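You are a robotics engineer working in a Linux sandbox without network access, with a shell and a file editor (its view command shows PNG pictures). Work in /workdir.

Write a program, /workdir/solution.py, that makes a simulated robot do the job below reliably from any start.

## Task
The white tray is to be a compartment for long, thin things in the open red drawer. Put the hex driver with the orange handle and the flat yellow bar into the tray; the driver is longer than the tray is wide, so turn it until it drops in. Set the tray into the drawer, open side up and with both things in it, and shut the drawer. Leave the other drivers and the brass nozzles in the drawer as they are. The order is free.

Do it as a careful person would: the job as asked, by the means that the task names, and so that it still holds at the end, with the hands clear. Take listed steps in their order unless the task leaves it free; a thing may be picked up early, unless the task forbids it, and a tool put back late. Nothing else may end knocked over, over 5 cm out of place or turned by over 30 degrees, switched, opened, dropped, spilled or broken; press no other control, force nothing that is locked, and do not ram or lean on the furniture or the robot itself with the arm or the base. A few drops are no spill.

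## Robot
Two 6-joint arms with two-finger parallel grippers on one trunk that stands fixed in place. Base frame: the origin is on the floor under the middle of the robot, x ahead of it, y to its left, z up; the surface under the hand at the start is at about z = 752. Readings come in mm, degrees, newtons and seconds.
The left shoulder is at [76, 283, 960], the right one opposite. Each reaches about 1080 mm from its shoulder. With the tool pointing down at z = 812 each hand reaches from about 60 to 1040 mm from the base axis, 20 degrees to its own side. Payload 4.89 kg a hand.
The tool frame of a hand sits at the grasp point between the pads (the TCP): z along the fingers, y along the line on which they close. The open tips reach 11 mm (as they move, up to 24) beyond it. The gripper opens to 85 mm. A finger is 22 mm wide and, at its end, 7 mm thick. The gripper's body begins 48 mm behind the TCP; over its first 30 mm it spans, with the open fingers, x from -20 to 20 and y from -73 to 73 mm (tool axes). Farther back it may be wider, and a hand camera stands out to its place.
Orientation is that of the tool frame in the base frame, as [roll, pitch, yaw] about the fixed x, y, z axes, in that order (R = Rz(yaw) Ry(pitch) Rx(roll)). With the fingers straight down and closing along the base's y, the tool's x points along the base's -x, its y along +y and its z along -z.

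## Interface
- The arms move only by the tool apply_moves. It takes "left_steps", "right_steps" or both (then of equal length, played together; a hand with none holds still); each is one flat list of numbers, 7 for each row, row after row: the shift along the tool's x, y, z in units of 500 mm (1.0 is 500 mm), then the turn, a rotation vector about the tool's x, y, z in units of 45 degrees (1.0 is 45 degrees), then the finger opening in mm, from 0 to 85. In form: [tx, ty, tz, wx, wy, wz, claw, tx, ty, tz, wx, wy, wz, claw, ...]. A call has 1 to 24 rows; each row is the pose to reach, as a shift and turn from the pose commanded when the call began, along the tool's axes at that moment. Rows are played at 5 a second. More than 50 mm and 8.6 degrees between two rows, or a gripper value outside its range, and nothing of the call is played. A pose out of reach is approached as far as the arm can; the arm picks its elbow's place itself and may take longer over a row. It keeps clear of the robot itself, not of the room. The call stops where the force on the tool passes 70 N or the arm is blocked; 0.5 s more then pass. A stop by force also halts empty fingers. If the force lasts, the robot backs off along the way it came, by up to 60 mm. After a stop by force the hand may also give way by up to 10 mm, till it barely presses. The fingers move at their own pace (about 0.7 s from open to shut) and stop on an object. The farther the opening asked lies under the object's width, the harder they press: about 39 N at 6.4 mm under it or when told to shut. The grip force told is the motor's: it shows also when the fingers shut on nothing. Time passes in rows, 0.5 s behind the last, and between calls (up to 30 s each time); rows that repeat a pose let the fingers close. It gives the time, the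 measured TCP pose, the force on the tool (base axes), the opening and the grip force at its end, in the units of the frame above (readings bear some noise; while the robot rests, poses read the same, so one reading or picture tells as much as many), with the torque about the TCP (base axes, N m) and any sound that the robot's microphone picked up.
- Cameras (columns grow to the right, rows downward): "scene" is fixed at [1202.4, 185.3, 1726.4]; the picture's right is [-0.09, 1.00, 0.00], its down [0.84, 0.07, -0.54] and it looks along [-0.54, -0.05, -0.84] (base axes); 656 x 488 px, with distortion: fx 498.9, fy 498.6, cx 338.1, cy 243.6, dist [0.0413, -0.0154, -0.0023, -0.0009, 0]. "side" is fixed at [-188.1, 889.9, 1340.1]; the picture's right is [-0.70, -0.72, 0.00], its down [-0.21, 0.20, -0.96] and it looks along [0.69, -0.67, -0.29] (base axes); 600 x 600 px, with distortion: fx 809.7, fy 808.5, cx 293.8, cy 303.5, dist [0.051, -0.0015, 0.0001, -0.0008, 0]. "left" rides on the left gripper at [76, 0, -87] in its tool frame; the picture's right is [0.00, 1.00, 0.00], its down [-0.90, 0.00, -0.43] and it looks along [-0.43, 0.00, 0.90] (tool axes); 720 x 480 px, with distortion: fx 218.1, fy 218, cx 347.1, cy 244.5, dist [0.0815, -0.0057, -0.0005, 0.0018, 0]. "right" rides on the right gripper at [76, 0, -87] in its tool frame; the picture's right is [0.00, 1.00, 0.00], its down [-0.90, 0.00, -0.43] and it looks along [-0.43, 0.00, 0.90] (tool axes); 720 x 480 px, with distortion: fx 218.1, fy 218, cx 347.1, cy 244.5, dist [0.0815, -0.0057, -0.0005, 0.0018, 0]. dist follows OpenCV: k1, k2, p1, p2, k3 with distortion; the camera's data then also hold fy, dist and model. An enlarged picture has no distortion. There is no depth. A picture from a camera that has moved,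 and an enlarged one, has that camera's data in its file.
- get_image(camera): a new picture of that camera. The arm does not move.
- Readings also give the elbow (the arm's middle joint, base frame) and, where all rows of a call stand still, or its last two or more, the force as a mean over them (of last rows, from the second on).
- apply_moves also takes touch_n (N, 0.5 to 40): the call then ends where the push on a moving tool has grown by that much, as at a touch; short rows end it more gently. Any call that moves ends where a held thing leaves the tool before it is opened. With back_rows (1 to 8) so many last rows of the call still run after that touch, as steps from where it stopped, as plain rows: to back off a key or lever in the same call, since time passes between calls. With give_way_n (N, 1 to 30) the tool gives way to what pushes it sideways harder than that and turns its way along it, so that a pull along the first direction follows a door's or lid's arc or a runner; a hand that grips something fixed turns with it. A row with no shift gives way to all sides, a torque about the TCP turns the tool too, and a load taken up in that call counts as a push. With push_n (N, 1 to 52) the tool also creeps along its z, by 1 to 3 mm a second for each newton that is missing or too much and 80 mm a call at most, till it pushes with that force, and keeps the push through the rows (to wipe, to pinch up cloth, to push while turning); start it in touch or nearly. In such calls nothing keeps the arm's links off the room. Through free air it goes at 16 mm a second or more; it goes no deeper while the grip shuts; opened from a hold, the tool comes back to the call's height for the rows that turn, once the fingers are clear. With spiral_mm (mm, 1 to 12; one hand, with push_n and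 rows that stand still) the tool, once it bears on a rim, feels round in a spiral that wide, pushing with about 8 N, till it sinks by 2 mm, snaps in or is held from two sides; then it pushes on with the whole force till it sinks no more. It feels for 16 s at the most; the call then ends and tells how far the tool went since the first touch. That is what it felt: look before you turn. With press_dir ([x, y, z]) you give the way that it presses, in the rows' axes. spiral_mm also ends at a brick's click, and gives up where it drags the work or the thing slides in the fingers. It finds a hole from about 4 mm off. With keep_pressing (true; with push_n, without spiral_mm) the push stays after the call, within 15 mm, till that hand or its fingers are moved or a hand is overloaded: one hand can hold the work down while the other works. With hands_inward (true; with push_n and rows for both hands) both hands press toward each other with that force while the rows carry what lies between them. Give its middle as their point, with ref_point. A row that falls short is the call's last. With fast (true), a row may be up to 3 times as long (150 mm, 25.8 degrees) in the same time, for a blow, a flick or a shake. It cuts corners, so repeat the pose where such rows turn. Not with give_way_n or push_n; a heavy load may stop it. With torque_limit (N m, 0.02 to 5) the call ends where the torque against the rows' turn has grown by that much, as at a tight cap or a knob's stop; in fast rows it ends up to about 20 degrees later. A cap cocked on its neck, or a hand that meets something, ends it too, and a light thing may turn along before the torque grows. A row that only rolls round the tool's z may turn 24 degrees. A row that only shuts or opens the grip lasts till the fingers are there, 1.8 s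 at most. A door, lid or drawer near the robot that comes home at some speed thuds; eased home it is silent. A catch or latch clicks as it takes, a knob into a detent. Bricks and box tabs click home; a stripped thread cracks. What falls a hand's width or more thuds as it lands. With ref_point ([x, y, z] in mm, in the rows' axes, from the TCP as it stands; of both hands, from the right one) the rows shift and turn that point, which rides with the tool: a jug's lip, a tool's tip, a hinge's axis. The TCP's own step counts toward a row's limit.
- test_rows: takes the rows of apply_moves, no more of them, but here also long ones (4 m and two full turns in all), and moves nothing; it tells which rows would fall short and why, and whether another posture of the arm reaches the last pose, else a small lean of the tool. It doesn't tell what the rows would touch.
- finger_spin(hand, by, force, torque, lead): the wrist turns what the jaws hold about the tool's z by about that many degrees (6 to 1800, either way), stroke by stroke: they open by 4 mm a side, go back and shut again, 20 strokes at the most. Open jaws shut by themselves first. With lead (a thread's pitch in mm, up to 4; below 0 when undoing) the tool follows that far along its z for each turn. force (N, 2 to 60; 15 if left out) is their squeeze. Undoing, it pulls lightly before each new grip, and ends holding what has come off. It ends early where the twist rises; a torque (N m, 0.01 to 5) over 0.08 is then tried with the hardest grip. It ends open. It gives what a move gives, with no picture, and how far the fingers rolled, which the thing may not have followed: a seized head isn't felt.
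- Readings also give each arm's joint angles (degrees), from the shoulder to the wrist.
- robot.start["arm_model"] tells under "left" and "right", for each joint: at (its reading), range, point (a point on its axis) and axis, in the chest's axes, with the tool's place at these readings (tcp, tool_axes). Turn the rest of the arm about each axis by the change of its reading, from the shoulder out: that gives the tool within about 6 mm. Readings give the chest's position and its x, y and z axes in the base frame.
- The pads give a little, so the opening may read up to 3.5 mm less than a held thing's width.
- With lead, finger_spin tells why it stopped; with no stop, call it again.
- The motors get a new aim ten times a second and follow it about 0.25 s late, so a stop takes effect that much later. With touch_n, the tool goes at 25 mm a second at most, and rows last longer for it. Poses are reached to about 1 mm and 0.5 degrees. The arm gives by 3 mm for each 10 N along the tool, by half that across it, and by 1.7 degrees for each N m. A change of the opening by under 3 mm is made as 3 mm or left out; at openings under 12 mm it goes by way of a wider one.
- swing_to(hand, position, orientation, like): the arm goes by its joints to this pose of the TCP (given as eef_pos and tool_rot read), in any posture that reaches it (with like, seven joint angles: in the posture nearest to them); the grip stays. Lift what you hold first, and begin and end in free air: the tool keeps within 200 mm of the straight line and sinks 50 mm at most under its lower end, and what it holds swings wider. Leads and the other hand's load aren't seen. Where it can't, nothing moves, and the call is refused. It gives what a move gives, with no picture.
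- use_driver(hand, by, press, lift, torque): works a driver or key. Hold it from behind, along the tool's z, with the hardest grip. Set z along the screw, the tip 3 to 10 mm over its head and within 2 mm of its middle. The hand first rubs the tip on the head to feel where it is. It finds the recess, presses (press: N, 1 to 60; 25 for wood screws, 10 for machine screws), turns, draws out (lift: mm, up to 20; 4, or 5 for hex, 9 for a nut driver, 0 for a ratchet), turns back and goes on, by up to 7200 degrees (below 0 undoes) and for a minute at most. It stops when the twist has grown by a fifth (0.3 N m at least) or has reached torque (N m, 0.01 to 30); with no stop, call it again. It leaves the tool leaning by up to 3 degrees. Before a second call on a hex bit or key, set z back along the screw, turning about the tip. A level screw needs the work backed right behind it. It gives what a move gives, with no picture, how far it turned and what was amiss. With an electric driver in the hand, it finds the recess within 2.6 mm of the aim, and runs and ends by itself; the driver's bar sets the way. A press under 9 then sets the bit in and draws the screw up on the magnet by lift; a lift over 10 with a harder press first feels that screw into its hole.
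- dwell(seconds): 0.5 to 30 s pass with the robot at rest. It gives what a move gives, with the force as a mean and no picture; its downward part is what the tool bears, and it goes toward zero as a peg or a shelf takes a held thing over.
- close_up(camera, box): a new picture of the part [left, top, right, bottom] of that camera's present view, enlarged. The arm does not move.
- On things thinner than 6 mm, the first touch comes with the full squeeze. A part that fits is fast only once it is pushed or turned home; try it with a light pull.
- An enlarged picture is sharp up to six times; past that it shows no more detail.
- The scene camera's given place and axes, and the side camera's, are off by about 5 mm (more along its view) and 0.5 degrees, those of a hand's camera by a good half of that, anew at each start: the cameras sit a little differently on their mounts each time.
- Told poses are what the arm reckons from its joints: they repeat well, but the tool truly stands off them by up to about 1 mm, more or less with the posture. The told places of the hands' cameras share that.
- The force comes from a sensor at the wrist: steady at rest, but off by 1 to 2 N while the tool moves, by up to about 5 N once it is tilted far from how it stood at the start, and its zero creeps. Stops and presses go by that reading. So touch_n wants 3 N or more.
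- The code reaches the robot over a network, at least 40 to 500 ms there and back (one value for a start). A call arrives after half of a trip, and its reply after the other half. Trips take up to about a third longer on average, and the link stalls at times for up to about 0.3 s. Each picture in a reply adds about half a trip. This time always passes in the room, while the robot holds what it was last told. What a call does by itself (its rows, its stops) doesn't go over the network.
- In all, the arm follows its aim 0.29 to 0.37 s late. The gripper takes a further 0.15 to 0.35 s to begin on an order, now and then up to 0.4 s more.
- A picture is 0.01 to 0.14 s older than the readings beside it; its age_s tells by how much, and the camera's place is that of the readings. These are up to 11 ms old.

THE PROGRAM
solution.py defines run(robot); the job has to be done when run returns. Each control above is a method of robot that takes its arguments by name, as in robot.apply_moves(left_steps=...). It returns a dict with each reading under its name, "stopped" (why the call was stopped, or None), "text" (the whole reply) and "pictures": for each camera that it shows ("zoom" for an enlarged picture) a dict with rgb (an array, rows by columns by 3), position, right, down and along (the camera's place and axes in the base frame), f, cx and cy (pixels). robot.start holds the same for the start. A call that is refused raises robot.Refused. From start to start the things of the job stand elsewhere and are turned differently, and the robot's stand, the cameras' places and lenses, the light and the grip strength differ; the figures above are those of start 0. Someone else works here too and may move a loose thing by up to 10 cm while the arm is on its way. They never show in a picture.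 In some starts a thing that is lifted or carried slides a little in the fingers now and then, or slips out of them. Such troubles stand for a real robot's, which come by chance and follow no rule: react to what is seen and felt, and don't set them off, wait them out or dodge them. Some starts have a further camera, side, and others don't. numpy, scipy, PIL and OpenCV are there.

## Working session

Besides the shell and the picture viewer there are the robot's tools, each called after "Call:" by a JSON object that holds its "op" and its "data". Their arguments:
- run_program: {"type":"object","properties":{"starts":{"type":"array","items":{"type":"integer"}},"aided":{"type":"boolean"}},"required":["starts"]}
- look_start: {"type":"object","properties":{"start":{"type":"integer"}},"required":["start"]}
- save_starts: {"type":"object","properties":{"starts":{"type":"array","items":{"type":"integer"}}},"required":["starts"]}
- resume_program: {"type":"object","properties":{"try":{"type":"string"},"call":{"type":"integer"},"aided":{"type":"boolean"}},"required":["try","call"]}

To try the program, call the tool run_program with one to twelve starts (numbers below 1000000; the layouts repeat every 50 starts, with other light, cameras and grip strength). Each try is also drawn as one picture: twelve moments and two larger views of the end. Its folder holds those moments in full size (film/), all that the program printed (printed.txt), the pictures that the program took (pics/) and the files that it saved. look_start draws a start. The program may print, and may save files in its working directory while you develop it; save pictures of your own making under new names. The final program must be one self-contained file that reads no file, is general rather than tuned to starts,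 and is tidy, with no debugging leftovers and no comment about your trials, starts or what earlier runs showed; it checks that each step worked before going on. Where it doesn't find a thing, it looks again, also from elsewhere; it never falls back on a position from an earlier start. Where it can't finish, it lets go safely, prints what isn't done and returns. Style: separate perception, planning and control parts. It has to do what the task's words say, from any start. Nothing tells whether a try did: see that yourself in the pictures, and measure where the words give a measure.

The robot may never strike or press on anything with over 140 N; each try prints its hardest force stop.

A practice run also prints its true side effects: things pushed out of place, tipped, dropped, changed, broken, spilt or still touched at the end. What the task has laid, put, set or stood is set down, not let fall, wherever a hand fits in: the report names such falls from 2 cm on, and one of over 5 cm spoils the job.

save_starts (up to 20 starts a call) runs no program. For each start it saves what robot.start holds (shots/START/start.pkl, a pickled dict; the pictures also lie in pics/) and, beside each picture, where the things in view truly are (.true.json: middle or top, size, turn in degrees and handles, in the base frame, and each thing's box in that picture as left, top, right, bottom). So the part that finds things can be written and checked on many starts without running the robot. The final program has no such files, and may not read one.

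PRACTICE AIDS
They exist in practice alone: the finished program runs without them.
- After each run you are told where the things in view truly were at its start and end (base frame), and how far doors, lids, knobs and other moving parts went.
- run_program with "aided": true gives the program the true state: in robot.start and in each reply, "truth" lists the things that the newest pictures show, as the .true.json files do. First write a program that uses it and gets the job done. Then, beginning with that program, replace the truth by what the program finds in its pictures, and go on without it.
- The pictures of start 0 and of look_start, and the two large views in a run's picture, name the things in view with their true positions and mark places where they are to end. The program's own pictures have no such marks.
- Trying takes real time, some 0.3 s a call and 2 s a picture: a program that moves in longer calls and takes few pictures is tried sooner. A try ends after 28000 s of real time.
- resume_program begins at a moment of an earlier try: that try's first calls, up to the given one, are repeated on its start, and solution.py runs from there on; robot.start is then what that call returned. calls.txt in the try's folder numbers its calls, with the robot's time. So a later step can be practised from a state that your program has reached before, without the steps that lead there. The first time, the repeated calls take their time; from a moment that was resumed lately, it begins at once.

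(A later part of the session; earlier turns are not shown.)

View /workdir/runs/021_start753/film.png

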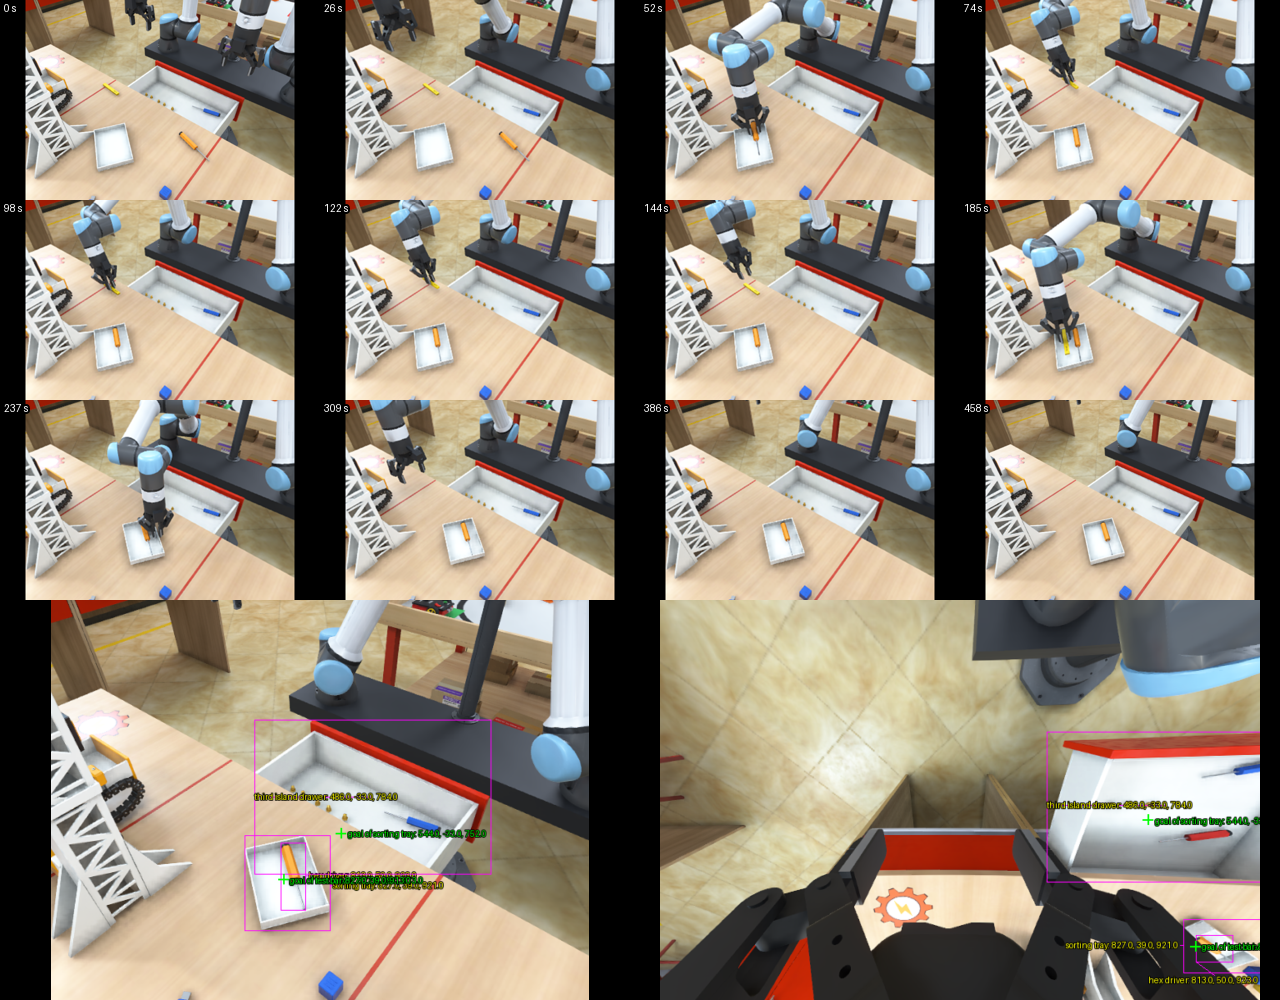

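```bash
cd /workdir; cat /tmp/f1.txt | tail -20; wc -l src/*.py; cat src/00_head.py
```

```text
  348 src/00_head.py
  519 src/10_see.py
  609 src/20_plan.py
   64 src/30_control.py
  435 src/40_job.py
 1975 total
"""Put the orange hex driver and the yellow bar into the white tray, set the tray
into the open red drawer, and shut the drawer.

The parts are, in this order: shapes, perception, planning, control, and the job,
which ties them together.  Lengths are in mm, angles in degrees, forces in N.
A pose is a 4 x 4 matrix, in the base frame unless its name says otherwise.
"""
import heapq
import itertools
from dataclasses import dataclass, field, replace

import cv2
import numpy as np
from scipy.spatial import ConvexHull
from scipy.spatial.transform import Rotation

HANDS = ("left", "right")


class Setback(Exception):
    """A step did not work out; the job looks again and goes on from what it sees."""


class Stuck(Exception):
    """The job cannot be brought any further."""


# ======================================================================================
# Shapes
# ======================================================================================

def turn(axis, degrees):
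    """Poses that only turn about the x, y or z axis; the angle may be an array."""
    angle = np.radians(np.asarray(degrees, float))
    i, j = {"x": (1, 2), "y": (2, 0), "z": (0, 1)}[axis]
    pose = np.tile(np.eye(4), angle.shape + (1, 1))
    pose[..., i, i] = pose[..., j, j] = np.cos(angle)
    pose[..., j, i] = np.sin(angle)
    pose[..., i, j] = -np.sin(angle)
    return pose


def frame(x=0.0, y=0.0, z=0.0, yaw=0.0):
    """Level poses; the arguments may be arrays."""
    x, y, z, yaw = np.broadcast_arrays(x, y, z, yaw)
    pose = turn("z", yaw)
    pose[..., :3, 3] = np.stack([x, y, z], -1)
    return pose


def inverse(pose):
    return np.linalg.inv(pose)


def transform(pose, points):
    """Points given in the frame of one or many poses, in the outer frame."""
    return np.asarray(points, float) @ np.swapaxes(pose[..., :3, :3], -1, -2) + pose[..., None, :3, 3]


def wrap(degrees, period=360.0):
    return (degrees + period / 2) % period - period / 2


def yaw_of(pose):
    return np.degrees(np.arctan2(-pose[..., 0, 1], pose[..., 1, 1]))


def tilt_of(pose):
    return np.degrees(np.arccos(np.clip(pose[..., 2, 2], -1, 1)))


def levelled(pose, z):
    return frame(pose[0, 3], pose[1, 3], z, yaw_of(pose))


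def distance(a, b):
    return np.linalg.norm(a[..., :3, 3] - b[..., :3, 3], axis=-1)


def angle_between(a, b):
    trace = np.sum(a[..., :3, :3] * b[..., :3, :3], axis=(-1, -2))
    return np.degrees(np.arccos(np.clip((trace - 1) / 2, -1, 1)))


def grid(*axes):
    """All combinations of the values, as one flat array for each axis."""
    return [a.ravel().astype(float) for a in np.meshgrid(*axes, indexing="ij")]


def corners(box):
    """A box is (x from, x to, y from, y to, z from, z to)."""
    return np.array(list(itertools.product(box[0:2], box[2:4], box[4:6])), float)


def grown(box, margin):
    return np.add(box, [-margin, margin] * (len(box) // 2))


def inside(points, box):
    """Whether points lie in a box, or over it if it has no heights."""
    points = points[..., :len(box) // 2]
    return np.all((points > box[::2]) & (points < box[1::2]), -1)


@dataclass(frozen=True, eq=False)
class Kind:
    """A thing of the job, in its own frame: x along it, the origin under its middle."""
    name: str
    colour: str
    outline: np.ndarray   # corners of the convex part that has this colour
    parts: tuple          # boxes that make it up
    thickness: float      # between the pads
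    balance: float        # x of its centre of mass
    sites: tuple          # where to take it: x, y, the floor under the tips, direction

    @property
    def extent(self):
        points = np.concatenate([corners(part) for part in self.parts])
        return np.stack([points.min(0), points.max(0)], 1).ravel()

    @property
    def underside(self):
        return np.concatenate([np.stack(grid(np.arange(box[0], box[1] + 1, 2), np.linspace(*box[2:4], 7), box[4]), 1)
                               for box in self.parts])


TRAY_FLOOR = 3.0
TRAY_INSIDE = (82.0, 57.0)
TRAY = Kind(
    "tray", "grey", corners((-85, 85, -60, 60, 0, 22)),
    parts=((-85, 85, -60, 60, 0, TRAY_FLOOR), (-85, 85, -60, -57, 0, 22), (-85, 85, 57, 60, 0, 22),
           (-85, -82, -60, 60, 0, 22), (82, 85, -60, 60, 0, 22)),
    thickness=3.0, balance=0.0,
    sites=tuple([(x, y, TRAY_FLOOR, 0) for x in (0, -15, 15, -35, 35, -58, 58) for y in (-58.5, 58.5)]
                + [(x, y, TRAY_FLOOR, 90) for y in (0, -33, 33) for x in (-83.5, 83.5)]))
DRIVER = Kind(
    "driver", "orange",
    np.array([(x, side * y, z) for x in (-71, 10) for side in (-1, 1) for y, z in ((5, 1.3), (10, 10), (5, 18.7))]),
    parts=((-77, 11, -10, 10, 0, 20), (11, 77, -2, 2, 8, 12)),
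    thickness=19.0, balance=-24.0,
    sites=tuple((x, 0, 0, 0) for x in (-24, -36, -12, -56, -2)))
OTHER_WAY = frame(2 * DRIVER.outline[:, 0].mean(), yaw=180)   # the driver end for end, its handle in place
BAR = Kind(
    "bar", "yellow", corners((-55, 55, -8, 8, 0, 10)),
    parts=((-55, 55, -8, 8, 0, 10),),
    thickness=16.0, balance=0.0,
    sites=tuple((x, 0, 0, 0) for x in (0, -14, 14, -30, 30, -43, 43)))
TOOLS = (DRIVER, BAR)

# The bench's frame: on the floor under its front edge, abreast of the drawer's middle,
# with x into the bench.  The printer is part of the bench.
BENCH_TOP = 900.0
BENCH_SLAB = (0, 900, -1000, 1500, 876, BENCH_TOP)
BENCH_BODY = ((2, 900, -1000, -262, 0, 876), (2, 900, 262, 1500, 0, 876))
WORK_AREA = (0, 540, -560, 660)
CLUTTER_HEIGHT = 30.0
PRINTER = (
    (352, 520, -169, -105, 900, 1380),   # near tower
    (272, 304, -169, -105, 900, 925),    # its foot, in steps
    (304, 329, -169, -105, 900, 965),
    (329, 352, -169, -105, 900, 1060),
    (342, 445, -700, -129, 1195, 1300),  # gantry
    (352, 445, -700, -169, 900, 1380),   # frame
    (222, 304, -462, -322, 965, 1026),   # bin under the bed
    (222, 354, -334, -309, 935, 1005),   # cable chain
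    (245, 354, -334, -309, 912, 935),
    (294, 555, -507, -279, 1005, 1062),  # bed
    (309, 525, -462, -317, 900, 1005),
    (334, 425, -272, -203, 900, 975),    # dial
    (262, 525, -707, -557, 900, 1030))   # control panel

# The drawer's frame: on the floor under the middle of its front's outer face, x into it.
DRAWER_FLOOR = 752.0
DRAWER_SHUT = 2.0   # x of this frame in the bench's, with the drawer home
DRAWER_INSIDE = (25, 407, -246, 246)
DRAWER_FRONT = (0, 16, -269, 269, 720, 874)
DRAWER_BOX = ((16, 25, -256, 256, 742, 853), (16, 417, -256, -246, 742, 853),
              (16, 417, 246, 256, 742, 853), (16, 417, -256, 256, 742, DRAWER_FLOOR))
FRONT = Kind("drawer", "red", corners((0, 16, -269, 269, 853, 874)), (DRAWER_FRONT,), 16.0, 0.0, sites=())

# The robot.
TRUNK = ((-160, 160, -545, 545, 0, 800), (-35, 35, -35, 35, 800, 1900))
TOOL_DOWN = np.diag([-1.0, 1.0, -1.0, 1.0])
FINGER_HALF_WIDTH = 11.0
FINGER_TIP = 7.0   # thickness
WIDE_OPEN = 85.0


def tip_reach(opening):
    """How far the finger tips stand beyond the TCP; they move on an arc."""
    return np.sqrt(57.0 ** 2 - ((np.asarray(opening, float) - 11) / 2) ** 2) - 32.7


class Arm:
    """Closed-form kinematics of an arm with its elbow up, from the robot's own model."""
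    ROLL_LIMIT = 169.0

    def __init__(self, start, hand):
        model = start["arm_model"][hand]
        point = np.array(model["point"]) + start["chest position"]
        self.side = 1.0 if hand == "left" else -1.0
        self.base = np.array([*point[0, :2], point[1, 2]])
        across = np.array(model["axis"][1])
        self.offsets = (point - self.base) @ across
        flat = point - np.outer(self.offsets, across)
        self.upper, self.fore = np.linalg.norm(flat[3] - flat[1]), np.linalg.norm(flat[4] - flat[3])
        self.wrist = abs((point[6] - point[5]) @ model["axis"][5])
        axis = np.array(model["tool_axes"][2])
        tcp = np.array(model["tcp"]) + start["chest position"]
        self.tool = (tcp - point[5]) @ axis

    def solve(self, poses):
        """For tool poses: how much is to spare before a joint's end or the stretched arm
        (in degrees; below 0 is out of reach), the wrist's roll, and points along the arm."""
        x, z = poses[:, :3, 0], poses[:, :3, 2]
        hub = poses[:, :3, 3] - self.tool * z
        d = hub - self.base
        out = np.sqrt(np.maximum(d[:, 0] ** 2 + d[:, 1] ** 2 - self.offsets[6] ** 2, 1.0))
        heading = np.arctan2(d[:, 1], d[:, 0]) - np.arctan2(self.offsets[6], out)
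        u = np.stack([np.cos(heading), np.sin(heading), 0 * heading], 1)
        v = np.stack([-u[:, 1], u[:, 0], u[:, 2]], 1)
        link = np.cross(z, v)
        link /= np.maximum(np.linalg.norm(link, axis=1, keepdims=True), 1e-6)
        ahead, up = out - self.wrist * np.sum(link * u, 1), d[:, 2] - self.wrist * link[:, 2]
        bend = (ahead ** 2 + up ** 2 - self.upper ** 2 - self.fore ** 2) / (2 * self.upper * self.fore)
        elbow = np.arccos(np.clip(bend, -1, 1))
        shoulder = np.arctan2(ahead, up) - np.arctan2(self.fore * np.sin(elbow), self.upper + self.fore * np.cos(elbow))
        pitch = np.degrees(shoulder + elbow + np.arctan2(link[:, 2], np.sum(link * u, 1)))
        roll = np.degrees(np.arctan2(np.sum(x * np.cross(z, link), 1), -np.sum(x * link, 1)))
        sideways = np.degrees(np.arcsin(np.abs(np.sum(z * v, 1)).clip(0, 1)))
        spare = np.min([np.degrees(elbow) - 13, 155 - np.degrees(elbow), 100 - np.degrees(shoulder),
                        np.degrees(shoulder) + 60, 60 - sideways, pitch + 55, 260 - pitch,
                        (self.ROLL_LIMIT - np.abs(roll)) * 2, (ahead - 120) / 4], 0)
        joint = self.base + self.upper * (np.sin(shoulder)[:, None] * u + np.cos(shoulder)[:, None] * [0, 0, 1])
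        inner = hub - self.wrist * link
        outer = inner + (self.offsets[4] - self.offsets[6]) * v
        joint_out = joint + self.offsets[3] * v
        points = [hub, hub - 25 * z, (hub + inner) / 2, inner, inner - 25 * link, (inner + outer) / 2, outer,
                  *(outer + (joint_out - outer) * share for share in (0.2, 0.4, 0.6, 0.8)),
                  joint_out, joint + self.offsets[1] * v]
        return spare, roll, np.stack(points, 1)

    RADII = np.array([54, 54, 54, 56, 56, 56, 60, 56, 56, 58, 62, 74, 74], float)


def hand_spheres(opening):
    """Spheres that cover the hand at each opening: centres in the tool's frame, and radii."""
    half, tip = opening / 2, tip_reach(opening)
    knuckle, elbow = (half + 18, tip - 44), (56 + opening * 0.17, -62 - opening * 0.28)
    side = [(x, half + 3.5, tip - 3.5, 3.5) for x in (-7.5, 0, 7.5)]
    side += [(x, half + 7, tip - up, 7.0) for x in (-5, 5) for up in (12, 21, 30)]
    side += [(x, half + 7, tip - 42, 8.0) for x in (-7, 7)]
    for share, x in itertools.product((0.0, 0.33, 0.66, 1.0), (-10, 10)):
        y, z = (a + (b - a) * share for a, b in zip(knuckle, elbow))
        side.append((x * (0.6 + 0.4 * share), y, z, 10.0 + share))
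    side += [(x, half * share + 12, (tip + 28) * share - 70, 11.0) for x in (-9, 9) for share in (0.35, 0.7)]
    side.append((0, 24, -78, 23.0))
    body = [(0, 0, -64, 23.0), (-42, 0, -100, 31.0), (81, 0, -97, 27.0), (55, 0, -112, 16.0)]
    body += [(0, 0, z, 45.0) for z in (-118, -145, -172, -200)]
    spheres = side + [(x, -y, z, r) for x, y, z, r in side] + body
    centres = np.stack([np.stack(np.broadcast_arrays(x, y, z, opening)[:3], -1) for x, y, z, _ in spheres], -2)
    return centres, np.array([sphere[3] for sphere in spheres])


@dataclass
class World:
    """What has been seen so far."""
    bench: np.ndarray = None
    drawer: np.ndarray = None
    things: dict = field(default_factory=dict)     # Kind -> pose
    clutter: list = field(default_factory=list)    # (pose, box) of other things on the bench
    contents: list = field(default_factory=list)   # (pose, box) of other things in the drawer
    misses: list = field(default_factory=list)     # tool poses from which taking a thing has failed

    def with_things(self, changes):
        """A copy in which things stand elsewhere, or (None) are taken away."""
        things = {kind: pose for kind, pose in {**self.things, **changes}.items() if pose is not None}
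        return replace(self, things=things)

    def shift(self, kind, pose):
        """Note where a thing is now.  What lay in the tray has gone along with it."""
        if kind is TRAY and TRAY in self.things:
            pose = min(pose, pose @ turn("z", 180), key=lambda way: angle_between(way, self.things[TRAY]))
            self.things.update({tool: pose @ local for tool, local in self.load().items()})
        self.things[kind] = pose

    def on_bench(self, kind):
        return self.things[kind][2, 3] > BENCH_TOP - 30

    def ground_under(self, pose):
        """The point under a pose, level with the bench or else with the drawer's floor.
        What lies in the tray may be some way out over the bench's edge."""
        over_bench = (inverse(self.bench) @ pose)[0, 3] > -TRAY_INSIDE[1] and pose[2, 3] > BENCH_TOP - 30
        return np.append(pose[:2, 3], BENCH_TOP if over_bench else DRAWER_FLOOR)

    def over_tray(self, pose):
        if TRAY not in self.things:
            return False
        return bool(np.all(np.abs((inverse(self.things[TRAY]) @ pose)[:3, 3]) < (*TRAY_INSIDE, 60)))

    def wall_gaps(self, kind, pose):
        """How far the points of a tool keep from the tray's walls; below 0 they are not between them."""
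        points = transform(inverse(self.things[TRAY]) @ pose, kind.underside)
        return np.min(TRAY_INSIDE - np.abs(points[:, :2]), 1)

    def meets_wall(self, kind, pose):
        """Whether a tool that lay flat at this pose would clearly cut through a wall of the tray."""
        if kind is TRAY or TRAY not in self.things or abs((pose - self.things[TRAY])[2, 3]) > 60:
            return False
        gaps = self.wall_gaps(kind, pose)
        return gaps.max() > 2 and gaps.min() < -2.5

    def resting(self, kind, pose):
        """The pose in which a tool lies at this spot, on whatever is under it or just beside that."""
        under, ground = kind.underside, self.ground_under(pose)[2]
        points, heights = transform(pose, under), np.full(len(under), ground)
        props = [(place, box) for other, place in self.things.items() if other is not kind for box in other.parts]
        for place, box in props + self.contents:
            over = inside(transform(inverse(place), points), grown(box[:4], 1.5)) & (abs(place[2, 3] - ground) < 10)
            heights[over] = np.maximum(heights[over], place[2, 3] + box[5])
        pitches = turn("y", np.arange(-30, 31))
        lifts = (heights - transform(pitches, under - [kind.balance, 0, 0])[..., 2]).max(1)
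        return levelled(pose @ frame(kind.balance), lifts.min()) @ pitches[np.argmin(lifts)] @ frame(-kind.balance)

    def within_tray(self, kind):
        """Whether the tool lies between the tray's walls, and on its floor."""
        if kind not in self.things or TRAY not in self.things:
            return False
        pose = inverse(self.things[TRAY]) @ self.things[kind]
        return bool(self.wall_gaps(kind, self.things[kind]).min() > -4 and tilt_of(pose) < 2.8
                    and abs(pose[2, 3] - TRAY_FLOOR) < 7)

    def loose_tools(self):
        return [kind for kind in TOOLS if not self.within_tray(kind)]

    def load(self):
        """The tools that ride in the tray, with their poses in its frame."""
        return {kind: inverse(self.things[TRAY]) @ self.things[kind] for kind in TOOLS if self.within_tray(kind)}

    def tray_stowed(self):
        """Whether the tray stands level on the drawer's floor."""
        pose = self.things[TRAY]
        return bool(abs(pose[2, 3] - DRAWER_FLOOR) < 6 and tilt_of(pose) < 3)

    def drawer_gap(self):
        return DRAWER_SHUT - (inverse(self.bench) @ self.drawer)[0, 3]
```

```bash
cd /workdir; cat src/20_plan.py
```

```text
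# ======================================================================================
# Planning: reach and clearance
# ======================================================================================

FAR = 40.0           # clearances are told up to this
CARRY_HEIGHT = 36.0  # under a carried thing: it clears the tray's rim and the clutter
DRAG_HEIGHT = 3.0    # for a thing taken off its balance, which is drawn along the top
APPROACH = 60.0      # the last stretch to a grasp, along the fingers
PUSH_RUN_UP = 22.0   # before the fingers meet the drawer's front
PIN_RUN_UP = 10.0    # above a tool that is to be pinned
PIN_TRAVEL = 190.0   # the farthest that it is slid
TIP_GAP = 1.5        # between the finger tips and what the thing lies on
LANES = {DRIVER: 17.0, BAR: 25.0}   # how far each tool is to lie from the tray's middle line
RESERVE = 5.0        # of the arm's range, kept in a plan for how the thing may come to sit in the fingers


def thing_points(kind):
    """Points along the outer edges of a thing, in its frame."""
    points = []
    for box in kind.parts:
        xs, ys = (np.linspace(low, high, int((high - low) / 16) + 2) for low, high in (box[0:2], box[2:4]))
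        points += [(x, y, z) for x in xs for y in ys for z in box[4:6]
                   if x in box[0:2] or y in box[2:4]]
    return np.unique(np.array(points), axis=0)


class Room:
    """The obstacles, each a box with a margin for how well its place is known."""

    def __init__(self, world, without=()):
        self.boxes = [(np.eye(4), box, 10.0) for box in TRUNK]
        if world.bench is not None:
            self.boxes += [(world.bench, BENCH_SLAB, 0.0)]
            self.boxes += [(world.bench, box, 0.0) for box in BENCH_BODY]
            self.boxes += [(world.bench, box, 6.0) for box in PRINTER]
            self.boxes += [(world.drawer, box, 0.0) for box in (DRAWER_FRONT, *DRAWER_BOX)]
        self.boxes += [(pose, box, 3.0) for pose, box in world.clutter + world.contents]
        self.boxes += [(pose, box, 1.0) for kind, pose in world.things.items() if kind not in without
                       for box in kind.parts]

    def clearance(self, points, radii=0.0, floor=-np.inf):
        """The least gap for each set of spheres; what ends at or under `floor` is left out."""
        points = np.asarray(points, np.float32)
        radii = np.asarray(radii, np.float32)
        least = np.full(len(points), FAR)
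        if not len(points):
            return least
        low, high = points.min(1) - radii.max() - FAR, points.max(1) + radii.max() + FAR
        for pose, box, margin in self.boxes:
            ends = transform(pose, corners(box))
            if ends[:, 2].max() <= floor + 0.5:
                continue
            near = np.flatnonzero(np.all((low < ends.max(0)) & (high > ends.min(0)), 1))
            if len(near):
                middle, half = ends.mean(0).astype(np.float32), np.float32(np.diff(box)[::2] / 2)
                beyond = np.abs((points[near] - middle) @ np.float32(pose[:3, :3])) - half
                gap = np.linalg.norm(np.maximum(beyond, 0), axis=-1) + np.minimum(beyond.max(-1), 0)
                least[near] = np.minimum(least[near], (gap - radii).min(1) - margin)
        return least

    def check(self, arm, poses, opening, floor=-np.inf, carried=None):
        """Clearance and joint reserve for tool poses; out of reach, the clearance is -FAR.
        The fingers may come down to `floor`.  `carried` holds points in the tool's frame."""
        spare, _, links = arm.solve(poses)
        clear = np.full(len(poses), -FAR)
        ok = np.flatnonzero(spare > 0)
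        centres, radii = hand_spheres(np.broadcast_to(opening, len(poses))[ok].astype(float))
        centres = transform(poses[ok], centres)
        above = (centres[..., 2] - radii)[:, radii > 8].min(1) - floor
        gaps = [self.clearance(centres, radii, floor), self.clearance(links[ok], Arm.RADII),
                np.where(above > 0, FAR, above)]
        if carried is not None:
            gaps.append(self.clearance(transform(poses[ok], carried), floor=floor))
        clear[ok] = np.min(gaps, 0)
        return clear, spare


def strain(clear, spare):
    """The cost of being close to obstacles and to the ends of the arm's range."""
    return 1.5 * np.maximum(12 - clear, 0) + 0.6 * np.maximum(15 - spare, 0)


# ======================================================================================
# Planning: paths
# ======================================================================================

def line(a, b, winding=0):
    """Closely spaced poses on the straight way; the turn about the vertical comes apart
    from the rest, so that what is held level at both ends stays level."""
    spin = wrap(yaw_of(b) - yaw_of(a)) + 360 * winding
    rest = Rotation.from_matrix((turn("z", -spin) @ b)[:3, :3] @ a[:3, :3].T).as_rotvec()
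    count = int(max(distance(a, b) / 8, (abs(spin) + np.degrees(np.linalg.norm(rest))) / 2.5)) + 2
    share = np.linspace(0, 1, count)[:, None]
    poses = turn("z", spin * share[:, 0])
    poses[:, :3, :3] = poses[:, :3, :3] @ Rotation.from_rotvec(rest * share).as_matrix() @ a[:3, :3]
    poses[:, :3, 3] = a[:3, 3] + (b - a)[:3, 3] * share
    return poses


def straight_way(room, arm, a, b, opening, wanted, floor=-np.inf, carried=None):
    """The straight way, turning whichever way the wrist allows, if it keeps the wanted
    clearance; near its ends, what those have will do.  Else None."""
    short = wrap(yaw_of(b) - yaw_of(a))
    for winding in (0, -np.sign(short)):
        poses = line(a, b, winding)
        spare, roll, _ = arm.solve(poses)
        if spare.min() > min(0, spare[0] - 1) and spare[-1] > 0 and np.abs(np.diff(roll)).max() < 90:
            reached = poses[spare > 0]
            clear = room.check(arm, reached, opening, floor, carried)[0]
            near_ends = [clear[end] - 1 + 0.08 * np.maximum(distance(reached, poses[end]) - 40, 0) for end in (0, -1)]
            if np.all(clear >= np.minimum(wanted, np.minimum(*near_ends))):
                return poses
    return None


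def plan_path(room, arm, start, goal, opening, carried=None):
    """Poses from start to goal, by as few and short detours as will do; None if none does."""
    nodes = [start, goal]
    for end in (start, goal):
        back = np.append((arm.base - end[:3, 3])[:2], 0)
        back /= np.linalg.norm(back)
        attitudes = [end] if carried is not None else [end, levelled(end, end[2, 3]) @ TOOL_DOWN]
        for pose, up, away in itertools.product(attitudes, (0, 50, 160), (0, 70, 180)):
            nodes.append(frame(*(back * away + [0, 0, up])) @ pose)
    nodes += [frame(*goal[:2, 3], start[2, 3]) @ frame(*-goal[:3, 3]) @ goal,
              frame(*start[:2, 3], goal[2, 3]) @ frame(*-start[:3, 3]) @ start]
    for end, ahead, z in itertools.product((start, goal), (430, 600), (1020, 1170)):
        nodes.append(frame(*(arm.base[:2] + [ahead, 0] - end[:2, 3]), z - end[2, 3]) @ end)
    nodes = np.array(nodes)
    usable = room.check(arm, nodes, opening, carried=carried)[0] > 10
    usable[:2] = True
    nodes = nodes[usable]
    length = distance(nodes[:, None], nodes[None]) + 1.5 * angle_between(nodes[:, None], nodes[None]) + 40
    queue, done = [(length[0, 1], 0.0, 0, 0)], {}
    while queue and 1 not in done:
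        _, cost, node, parent = heapq.heappop(queue)
        if node in done:
            continue
        way = nodes[:1] if node == 0 else straight_way(room, arm, nodes[parent], nodes[node], opening, 10.0,
                                                       carried=carried)
        if way is not None:
            done[node] = way if node == 0 else np.concatenate([done[parent], way[1:]])
            for other in set(range(len(nodes))) - set(done):
                total = cost + length[node, other]
                heapq.heappush(queue, (total + length[other, 1], total, other, node))
    return done.get(1)


def plan_look(room, arm, camera_in_tool, target, reach, now, opening, avoid=()):
    """A tool pose that brings the target into the free part of the hand camera's picture,
    from about `reach` away and as steeply as may be, and not as in the poses to avoid."""
    yaw, lean, away = grid(np.arange(-150, 151, 15), np.arange(-10, 41, 10), (reach, 0.8 * reach))
    poses = frame(yaw=yaw) @ TOOL_DOWN @ turn("y", -lean)
    cameras = poses @ camera_in_tool
    sight = cameras[:, :3, :3] @ [0.0, -np.sin(np.radians(19)), np.cos(np.radians(19))]
    poses[:, :3, 3] = target - away[:, None] * sight - cameras[:, :3, 3]
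    clear, spare = room.check(arm, poses, opening)
    cost = np.degrees(np.arccos(-sight[:, 2])) + 0.1 * np.abs(yaw) + 0.04 * angle_between(poses, now)
    cost += 50 * (1 - away / reach) + strain(clear - 20, spare)
    for other in avoid:
        cost += np.maximum(90 - angle_between(poses, other), 0)
    cost[clear < 15] = np.inf
    return poses[np.argmin(cost)] if np.isfinite(cost.min()) else None


# ======================================================================================
# Planning: grasps and places
# ======================================================================================

@dataclass
class Grasp:
    hand: str
    kind: Kind
    tool: np.ndarray   # the tool in the thing's frame, as the fingers come down
    held: np.ndarray   # the same once they have shut, which squares the thing up
    floor: float       # what lies under the tips, over the thing's foot
    opening: float
    balanced: bool     # the thing hangs level from this grasp
    cost: float

    @property
    def pins(self):
        """The fingers stay shut, and only press on the thing's top."""
        return self.opening == 0

    def pick_pose(self, world):
        return world.things[self.kind] @ self.tool

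    def hover_pose(self, world):
        return self.pick_pose(world) @ frame(z=-APPROACH)

    def lifted_pose(self, world):
        return frame(z=self.lift_height()) @ self.pick_pose(world)

    def lift_height(self):
        return CARRY_HEIGHT if self.balanced else 0.0 if self.pins else DRAG_HEIGHT


def release_opening(kind):
    return max(kind.thickness + 8, 14.0)


def riders(world, kind):
    """The thing and what moves with it."""
    return (kind, *world.load()) if kind is TRAY else (kind,)


def grasp_table(kind, plain):
    """Ways to take a thing, in its frame.  The fingers may lean along it, stand askew to
    it and cant a little sideways; `plain` keeps to the nearly upright, square ones."""
    leans = (0, -12, 12) if plain else (0, -12, 12, -24, 24, -35, 35, -45, 45, -55, 55)
    skews, cants = ((0,), (0,)) if plain else ((0, -12, 12, -24, 24), (0, -10, 10))
    site, flip, lean, skew, cant, slack = grid(range(len(kind.sites)), (0, 180), leans, skews, cants, (9.0, 4.5))
    x, y, floor, direction = np.array(kind.sites, float)[site.astype(int)].T
    slope, height = np.radians(np.abs(lean)), kind.extent[5] - floor
    footprint = 2 * FINGER_HALF_WIDTH / np.cos(slope) + height * np.tan(slope)
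    opening = kind.thickness / np.cos(np.radians(skew)) + footprint * np.tan(np.radians(np.abs(skew))) + 2 * slack
    opening = np.maximum(opening + height * np.tan(np.radians(np.abs(cant))), 13.0)
    attitude = TOOL_DOWN @ turn("y", lean) @ turn("x", cant)
    low_corner = FINGER_HALF_WIDTH * np.abs(attitude[:, 2, 0]) + (opening / 2 + FINGER_TIP) * np.abs(attitude[:, 2, 1])
    tips = frame(9 * attitude[:, 0, 2], 0, floor + TIP_GAP + low_corner)
    tool, held = (frame(x, y, 0, direction + flip + angle) @ tips @ attitude @ frame(z=-tip_reach(kind.thickness))
                  for angle in (skew, 0))
    offset = np.abs(np.where(direction == 0, x - kind.balance, 30 + np.abs(y)))
    balanced = (offset < 16) & (cant == 0)
    if kind is TRAY:
        balanced &= np.abs(lean) < 25
    cost = (0.5 * np.abs(lean) + 1.2 * np.abs(skew) + 2.5 * np.abs(cant) + 0.5 * offset + 1.5 * (9 - slack))
    keep = balanced if plain else slice(None)
    return tool[keep], held[keep], floor[keep], opening[keep], balanced[keep], cost[keep]


def pin_table(kind):
    """Ways to press an edge of the shut finger tips on a tool's top, laid out like grasps."""
    along = np.linspace(kind.outline[:, 0].min() + 6, kind.outline[:, 0].max() - 6, 7)
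    x, heading, lean = grid(along, np.arange(0, 360, 15), np.outer((20, 32, 44, 56, 66), (-1, 1)).ravel())
    tool = (frame(x, 0, kind.extent[5], heading) @ TOOL_DOWN @ turn("y", lean)
            @ frame(FINGER_HALF_WIDTH * np.sign(lean), 0, -tip_reach(0)))
    nothing = np.zeros(len(x))
    return tool, tool, nothing, nothing, nothing > 0, 0.3 * np.abs(lean) + 0.2 * np.abs(x - kind.balance)


def find_grasps(world, arms, kind, plain=False, pin=False):
    """The grasps that an arm can reach and come down to, cheapest first."""
    pose = world.things[kind]
    tool, held, floor, opening, balanced, cost = pin_table(kind) if pin else grasp_table(kind, plain)
    if not pin and pose[2, 3] > world.ground_under(pose)[2] + TRAY_FLOOR + 1:   # keep off what props it up
        tool, held = frame(z=2.5) @ tool, frame(z=2.5) @ held
    room, others = Room(world), Room(world, without=riders(world, kind))
    beside = Room(world, without=(kind,))
    squared = pose @ tool @ inverse(held)
    for miss in world.misses:
        cost = cost + 40 * (distance(pose @ tool, miss) + angle_between(pose @ tool, miss) < 14)
    points = thing_points(kind)
    squeeze = min(0.0, others.clearance(transform(pose, points)[None], floor=pose[2, 3])[0] - 2)
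    grasps = []
    for hand, arm in arms.items():
        lifted = frame(z=np.where(balanced, CARRY_HEIGHT, PIN_RUN_UP if pin else DRAG_HEIGHT)) @ pose @ tool
        stages = [(beside, pose @ tool, opening), (beside, lifted, opening),
                  (room, pose @ tool @ frame(z=-APPROACH), opening),
                  (beside, pose @ tool @ frame(z=-APPROACH / 3), opening)]
        ok = np.flatnonzero(np.min([arm.solve(poses)[0] for _, poses, _ in stages], 0) > 0)
        if not pin:   # nor may anything else come between the fingers as they shut
            stages += [(beside, pose @ tool, opening + share * (kind.thickness - opening)) for share in (0.4, 0.8)]
        clear, spare = np.full(len(ok), FAR), np.full(len(ok), np.inf)
        for obstacles, poses, gaps in stages:
            stage = obstacles.check(arm, poses[ok], gaps[ok], pose[2, 3] + floor[0])
            clear, spare = np.minimum(clear, stage[0]), np.minimum(spare, stage[1])
            ok, clear, spare = (values[clear > 0] for values in (ok, clear, spare))
        free = others.clearance(transform(squared[ok], points), floor=pose[2, 3]) > squeeze
        rises = others.clearance(transform(frame(z=CARRY_HEIGHT) @ squared[ok], points)) > 0
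        grasps += [Grasp(hand, kind, tool[i], held[i], floor[i], opening[i], bool(balanced[i] and up), cost[i] + extra)
                   for i, extra, up in zip(ok[free], strain(clear, spare)[free], rises[free])]
    return sorted(grasps, key=lambda grasp: grasp.cost)
< truncated lines 275-315 >
... room = np.full(len(places), FAR)
    obstacles = [transform(pose, [(a, b, 0) for a in np.linspace(*box[0:2], 9) for b in box[2:4]])
                 for pose, box in world.contents]
    obstacles += [transform(pose, thing_points(kind)) for kind, pose in world.things.items()
                  if kind in world.loose_tools() and not world.on_bench(kind)]
    for points in obstacles:
        beyond = np.abs(transform(inverse(places), points)[..., :2]) - TRAY.extent[1:4:2]
        room = np.minimum(room, (np.linalg.norm(np.maximum(beyond, 0), axis=-1)).min(1))
    ends = transform(frame(x, y, 0, yaw), corners(TRAY.extent))
    room = np.min([room, ends[..., 0].min(1) - DRAWER_INSIDE[0], inside - ends[..., 0].max(1),
                   DRAWER_INSIDE[3] - np.abs(ends[..., 1]).max(1)], 0)
    best = [i for i in np.argsort(-room)[:40] if room[i] > 4]
    return (np.concatenate([places[best], places[best] @ turn("z", 180)]), np.tile(2 * (FAR - room[best]), 2))


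def best_place(world, arm, kind, held, goals, now, reserve=RESERVE):
    """The cheapest of the goals (poses and costs) for a thing that is held at `now`."""
    places, cost = goals
    if not len(places):
        return None, np.inf
    turning = np.abs(arm.solve(places @ held)[1] - arm.solve(now[None])[1])
    cost = cost + rate_places(world, arm, kind, held, places, reserve) + 0.04 * turning
    return (places[np.argmin(cost)], cost.min()) if np.isfinite(cost.min()) else (None, np.inf)


def distinct(grasps, count):
    """The cheapest grasps of each hand, skipping those that hold a thing the same way."""
    chosen = {hand: {} for hand in HANDS}
    for grasp in grasps:
        if len(chosen[grasp.hand]) < count:
            key = (*np.round(grasp.held[:3, :3], 1).ravel(), *np.round(grasp.held[:2, 3] / 40))
            chosen[grasp.hand].setdefault(key, grasp)
    return sorted((grasp for of_hand in chosen.values() for grasp in of_hand.values()), key=lambda grasp: grasp.cost)


def plan_transfer(world, arms, grasps, goals, with_way=False):
    """The cheapest balanced grasp from which one of the goals can be reached, or None.
    `with_way` also makes sure that there is a way to it."""
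    best, least = None, np.inf
    for grasp in distinct([grasp for grasp in grasps if grasp.balanced], 14):
        if grasp.cost >= least:
            break
        arm = arms[grasp.hand]
        place, cost = best_place(world, arm, grasp.kind, grasp.held, goals, grasp.pick_pose(world))
        if grasp.cost + cost < least and (not with_way or can_carry(world, arm, grasp, place)):
            best, least = grasp, grasp.cost + cost
    return best


def free_spots(world, kind):
    """Poses on the bench with room around them, and their costs, the nearest first."""
    now = world.things[kind]
    x, y, spin = grid(np.arange(40, 380, 20), np.arange(-380, 481, 25), (0, -25, 25, -50, 50, -90, 90))
    places = world.bench @ frame(x, y, BENCH_TOP)
    places[:, :3, :3] = turn("z", yaw_of(now) + spin)[:, :3, :3]
    points = transform(places, thing_points(kind)[::2])
    room = Room(world, without=riders(world, kind)).clearance(points, floor=BENCH_TOP)
    room = np.minimum(room, transform(inverse(world.bench), points)[..., 0].min(1) + 10)
    cost = 0.15 * distance(places, now) + 0.2 * np.abs(spin) + 1.5 * np.maximum(32 - room, 0)
    order = [i for i in np.argsort(cost) if room[i] > 15]
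    return places[order], cost[order]


def moved(world, kind, place):
    """The world after the thing, with all that rides on it, has been set at the place."""
    shift = place @ inverse(world.things[kind])
    return world.with_things({rider: shift @ world.things[rider] for rider in riders(world, kind)})


def plan_carry(world, arm, grasp, held, now, place):
    """The way of the tool from `now`, with the thing in hand, to above its place."""
    room = Room(world, without=riders(world, grasp.kind))
    carried = transform(inverse(held), thing_points(grasp.kind))
    above = frame(z=grasp.lift_height()) @ place @ held
    if grasp.balanced:
        return plan_path(room, arm, now, above, grasp.kind.thickness, carried)
    return straight_way(room, arm, now, above, min(grasp.opening, grasp.kind.thickness), 5.0, place[2, 3], carried)


def can_carry(world, arm, grasp, place):
    return plan_carry(world, arm, grasp, grasp.held, grasp.lifted_pose(world), place) is not None


def plan_relay(world, arms, grasps, serves, quick):
    """A move that brings the thing to a free spot on the bench, where `serves` holds.
    `quick` weeds out spots at little cost.  None if there is no such move."""
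    kind = grasps[0].kind
    places, costs = free_spots(world, kind)
    keep = quick(places)
    if grasps[0].pins:
        keep &= (angle_between(places, world.things[kind]) < 1) & (distance(places, world.things[kind]) < PIN_TRAVEL)
    places, costs = places[keep], costs[keep]
    grasps = distinct(grasps, 12)
    reach = [arms[grasp.hand].solve(frame(z=grasp.lift_height()) @ places @ grasp.held)[0] > 0 for grasp in grasps]
    pairs = sorted((costs[i] + grasp.cost + (0 if grasp.balanced else 15), i, g)
                   for g, grasp in enumerate(grasps) for i in np.flatnonzero(reach[g])[:150])
    verdicts = {}
    for _, i, g in pairs[:600]:
        grasp, arm = grasps[g], arms[grasps[g].hand]
        if not verdicts.get(i, True) or np.isinf(rate_places(world, arm, kind, grasp.held, places[i:i + 1])[0]):
            continue
        if not can_carry(world, arm, grasp, places[i]):
            continue
        verdicts[i] = serves(moved(world, kind, places[i]))
        if verdicts[i]:
            remoteness = 3 * (distance(places, places[i]) + angle_between(places, places[i]))
            nearest = np.argsort(remoteness)[:40]
            return Move(grasp, "bench", (places[nearest], remoteness[nearest]))
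    return None


# ======================================================================================
# Planning: what to move next
# ======================================================================================

@dataclass
class Move:
    """Take a thing by this grasp and bring it into the tray or the drawer, or to a spot."""
    grasp: Grasp
    goal: str
    spots: tuple = None   # poses and their costs, the best first, if only these will do

    def goals(self, world, chosen=None, blocked=()):
        """The poses that will do, and their costs.  These favour the one chosen before,
        unless the thing would not go down there."""
        places, cost = self.spots or (lanes_in_tray(world, self.grasp.kind) if self.goal == "tray"
                                      else spots_in_drawer(world))
        if chosen is not None:
            cost = cost + np.minimum(2 * distance(places, chosen) + angle_between(places, chosen), 25)
        for place in blocked[1:]:
            cost = cost + 5 * np.maximum(12 - distance(places, place), 0)
        return places, cost


def first(plans):
    """The first of the plans that has come to something, or None."""
    return next(filter(None, plans), None)


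def reached_upright(arm, places, reserve=8.0):
    """Whether the arm gets its fingers straight down over the middle of each pose."""
    poses = frame(z=30 + CARRY_HEIGHT) @ places @ TOOL_DOWN
    return np.maximum(arm.solve(poses)[0], arm.solve(poses @ turn("z", 90))[0]) > reserve


def plain_grasps(kind, hands):
    tool, held, floor, opening, _, cost = grasp_table(kind, plain=True)
    return [Grasp(hand, kind, tool[i], held[i], floor[i], opening[i], True, cost[i])
            for hand in hands for i in np.argsort(cost)]


def lifters(world, arms, kind):
    """The hands that can lift a thing from where it lies by a plain grasp."""
    return {grasp.hand for grasp in find_grasps(world, arms, kind, plain=True) if grasp.balanced}


def tray_serves(world, arms, drawer_spots, tool_grasps):
    """Whether the tray can be filled where it stands, and be lifted into the drawer then."""
    for kind, grasps in tool_grasps.items():
        lanes = lanes_in_tray(world, kind)
        if plan_transfer(world, arms, grasps, lanes) is None:
            hands = {grasp.hand for grasp in grasps} or HANDS
            if plan_transfer(world, arms, plain_grasps(kind, hands), lanes) is None:
                return False
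    return plan_transfer(world, arms, find_grasps(world, arms, TRAY, plain=True), drawer_spots) is not None


def plan_tray_relay(world, arms, tool_grasps, serves):
    grasps = find_grasps(world, arms, TRAY)
    if not grasps:
        return None
    needed = [{grasp.hand for grasp in of_tool} or HANDS for of_tool in tool_grasps.values()] + [HANDS]
    for reserve in (8.0, -12.9):
        def quick(places):
            reached = {hand: reached_upright(arms[hand], places, reserve) for hand in HANDS}
            return np.all([np.any([reached[hand] for hand in hands], 0) for hands in needed], 0)
        relay = plan_relay(world, arms, grasps, serves, quick)
        if relay:
            return relay
    return None


def plan_fetch(world, arms, kind, grasps, hands=HANDS):
    """Bring a thing to where one of these hands can lift it: in the fingers if they get a
    fair hold of it, else, if it is a tool, under their tips."""
    def quick(places):
        return np.any([reached_upright(arms[hand], places) for hand in hands], 0)

    def serves(after):
        return not lifters(after, arms, kind).isdisjoint(hands)

    def holds():
        fair = [grasp for grasp in grasps if grasp.cost < 90]
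        yield fair
        yield kind in TOOLS and find_grasps(world, arms, kind, pin=True)
        yield grasps[len(fair):]

    return first(plan_relay(world, arms, some, serves, quick) for some in holds() if some)


def plan_tidying(world, arms):
    """Bring a tool that has strayed in the tray back to its lane, to make room for the other
    tool or for the fingers.  One that lies too near a wall to be taken is slid away from it."""
    strays = {kind: local for kind, local in world.load().items()
              if abs(abs(local[1, 3]) - LANES[kind]) > 5 or abs(wrap(yaw_of(local), 180)) > 6}
    for kind in strays:
        places, cost = lanes_in_tray(world, kind)
        easy = [grasp for grasp in find_grasps(world, arms, kind) if grasp.cost < 60]
        grasp = plan_transfer(world, arms, easy, (places[cost < 10], cost[cost < 10]), with_way=True)
        if grasp:
            return Move(grasp, "tray")
    for kind, local in strays.items():
        middle = transform(local, kind.outline).mean(0)[1]
        if abs(middle) > LANES[kind] + 5:
            place = world.things[TRAY] @ frame(y=np.copysign(LANES[kind] - 4, middle) - middle) @ local
            for grasp in find_grasps(world, arms, kind, pin=True)[:20]:
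                if can_carry(world, arms[grasp.hand], grasp, place):
                    return Move(grasp, "tray", (place[None], np.zeros(1)))
    return None


def still_open(world, arms, relay):
    """Whether a relay that was planned with the tray left out can be made all the same."""
    grasp, arm, place = relay.grasp, arms[relay.grasp.hand], relay.spots[0][0]
    return (distance(world.things[TRAY], place) > 170 and still_fits(world, arm, grasp)
            and can_carry(world, arm, grasp, place))


def plan_move(world, arms):
    """The next thing to move: tools out of tight spots, the tray within reach, the tools
    into it, by way of a handier spot if need be, and then the tray into the drawer.
    None if nothing can be moved."""
    tool_grasps = {kind: find_grasps(world, arms, kind) for kind in world.loose_tools()}
    drawer_spots = None if world.tray_stowed() else spots_in_drawer(world)

    def serves(after):
        return tray_serves(after, arms, drawer_spots, tool_grasps)

    def serves_elsewhere(after):
        return distance(after.things[TRAY], world.things[TRAY]) > 80 and serves(after)

    def moves():
        for kind, grasps in tool_grasps.items():
            if not any(grasp.balanced for grasp in grasps):
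                yield plan_fetch(world, arms, kind, grasps)
        if world.on_bench(TRAY) and not serves(world):
            yield plan_tidying(world, arms)
            yield plan_tray_relay(world, arms, tool_grasps, serves)
            if not lifters(world, arms, TRAY):
                yield plan_fetch(world, arms, TRAY, find_grasps(world, arms, TRAY))
        if not tool_grasps:
            grasp = plan_transfer(world, arms, find_grasps(world, arms, TRAY), drawer_spots, with_way=True)
            yield grasp and Move(grasp, "drawer")
        for kind, grasps in tool_grasps.items():
            grasp = plan_transfer(world, arms, grasps, lanes_in_tray(world, kind), with_way=True)
            yield grasp and Move(grasp, "tray")
        yield plan_tidying(world, arms)
        for kind, grasps in tool_grasps.items():
            lanes = lanes_in_tray(world, kind)
            hands = [hand for hand in HANDS if hand not in lifters(world, arms, kind)
                     and plan_transfer(world, arms, plain_grasps(kind, [hand]), lanes)]
            yield hands and plan_fetch(world, arms, kind, grasps, hands)
        hemmed_in = [kind for kind in tool_grasps if not lifters(world, arms, kind)]
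        if world.on_bench(TRAY):
            bare = world.with_things(dict.fromkeys(riders(world, TRAY)))
            for kind in hemmed_in:
                relay = plan_fetch(bare, arms, kind, find_grasps(bare, arms, kind))
                yield relay and plan_tray_relay(world, arms, {}, lambda after: still_open(after, arms, relay))
            if not hemmed_in:
                yield plan_tray_relay(world, arms, tool_grasps, serves_elsewhere)

    return first(moves())


def plan_push(world, arms):
    """The hand to shut the drawer with, and its pose in the drawer's frame as the shut
    fingers touch the front.  None if neither hand gets all the way."""
    y, lean, yaw = grid(np.arange(-150, 151, 30), (22, 30, 14), (0, -20, 20))
    pushes = frame(0, y, DRAWER_FRONT[5] - 32, yaw) @ TOOL_DOWN @ turn("y", -lean) @ frame(z=-tip_reach(0))
    tips = corners((-FINGER_HALF_WIDTH, FINGER_HALF_WIDTH, -FINGER_TIP, FINGER_TIP, tip_reach(0), tip_reach(0)))
    pushes[:, 0, 3] -= transform(pushes, tips)[..., 0].max(1)
    costs = []
    for arm in arms.values():
        cost = 0.05 * np.abs(y) + 0.3 * np.abs(lean - 22) + 0.2 * np.abs(yaw)
        for travel in np.linspace(0, world.drawer_gap(), 4):
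            drawer = world.drawer @ frame(travel)
            room = Room(replace(world, drawer=drawer, things={}, contents=[]))
            clear, spare = room.check(arm, drawer @ frame(-PUSH_RUN_UP) @ pushes, 0.0)
            touching = room.check(arm, drawer @ frame(-4) @ pushes, 0.0)
            cost = cost + np.where(np.minimum(clear, touching[0]) > 2, strain(clear, spare), np.inf)
        costs.append(cost)
    hand, index = np.unravel_index(np.argmin(costs), np.shape(costs))
    return (list(arms)[hand], pushes[index]) if np.isfinite(np.min(costs)) else None
```

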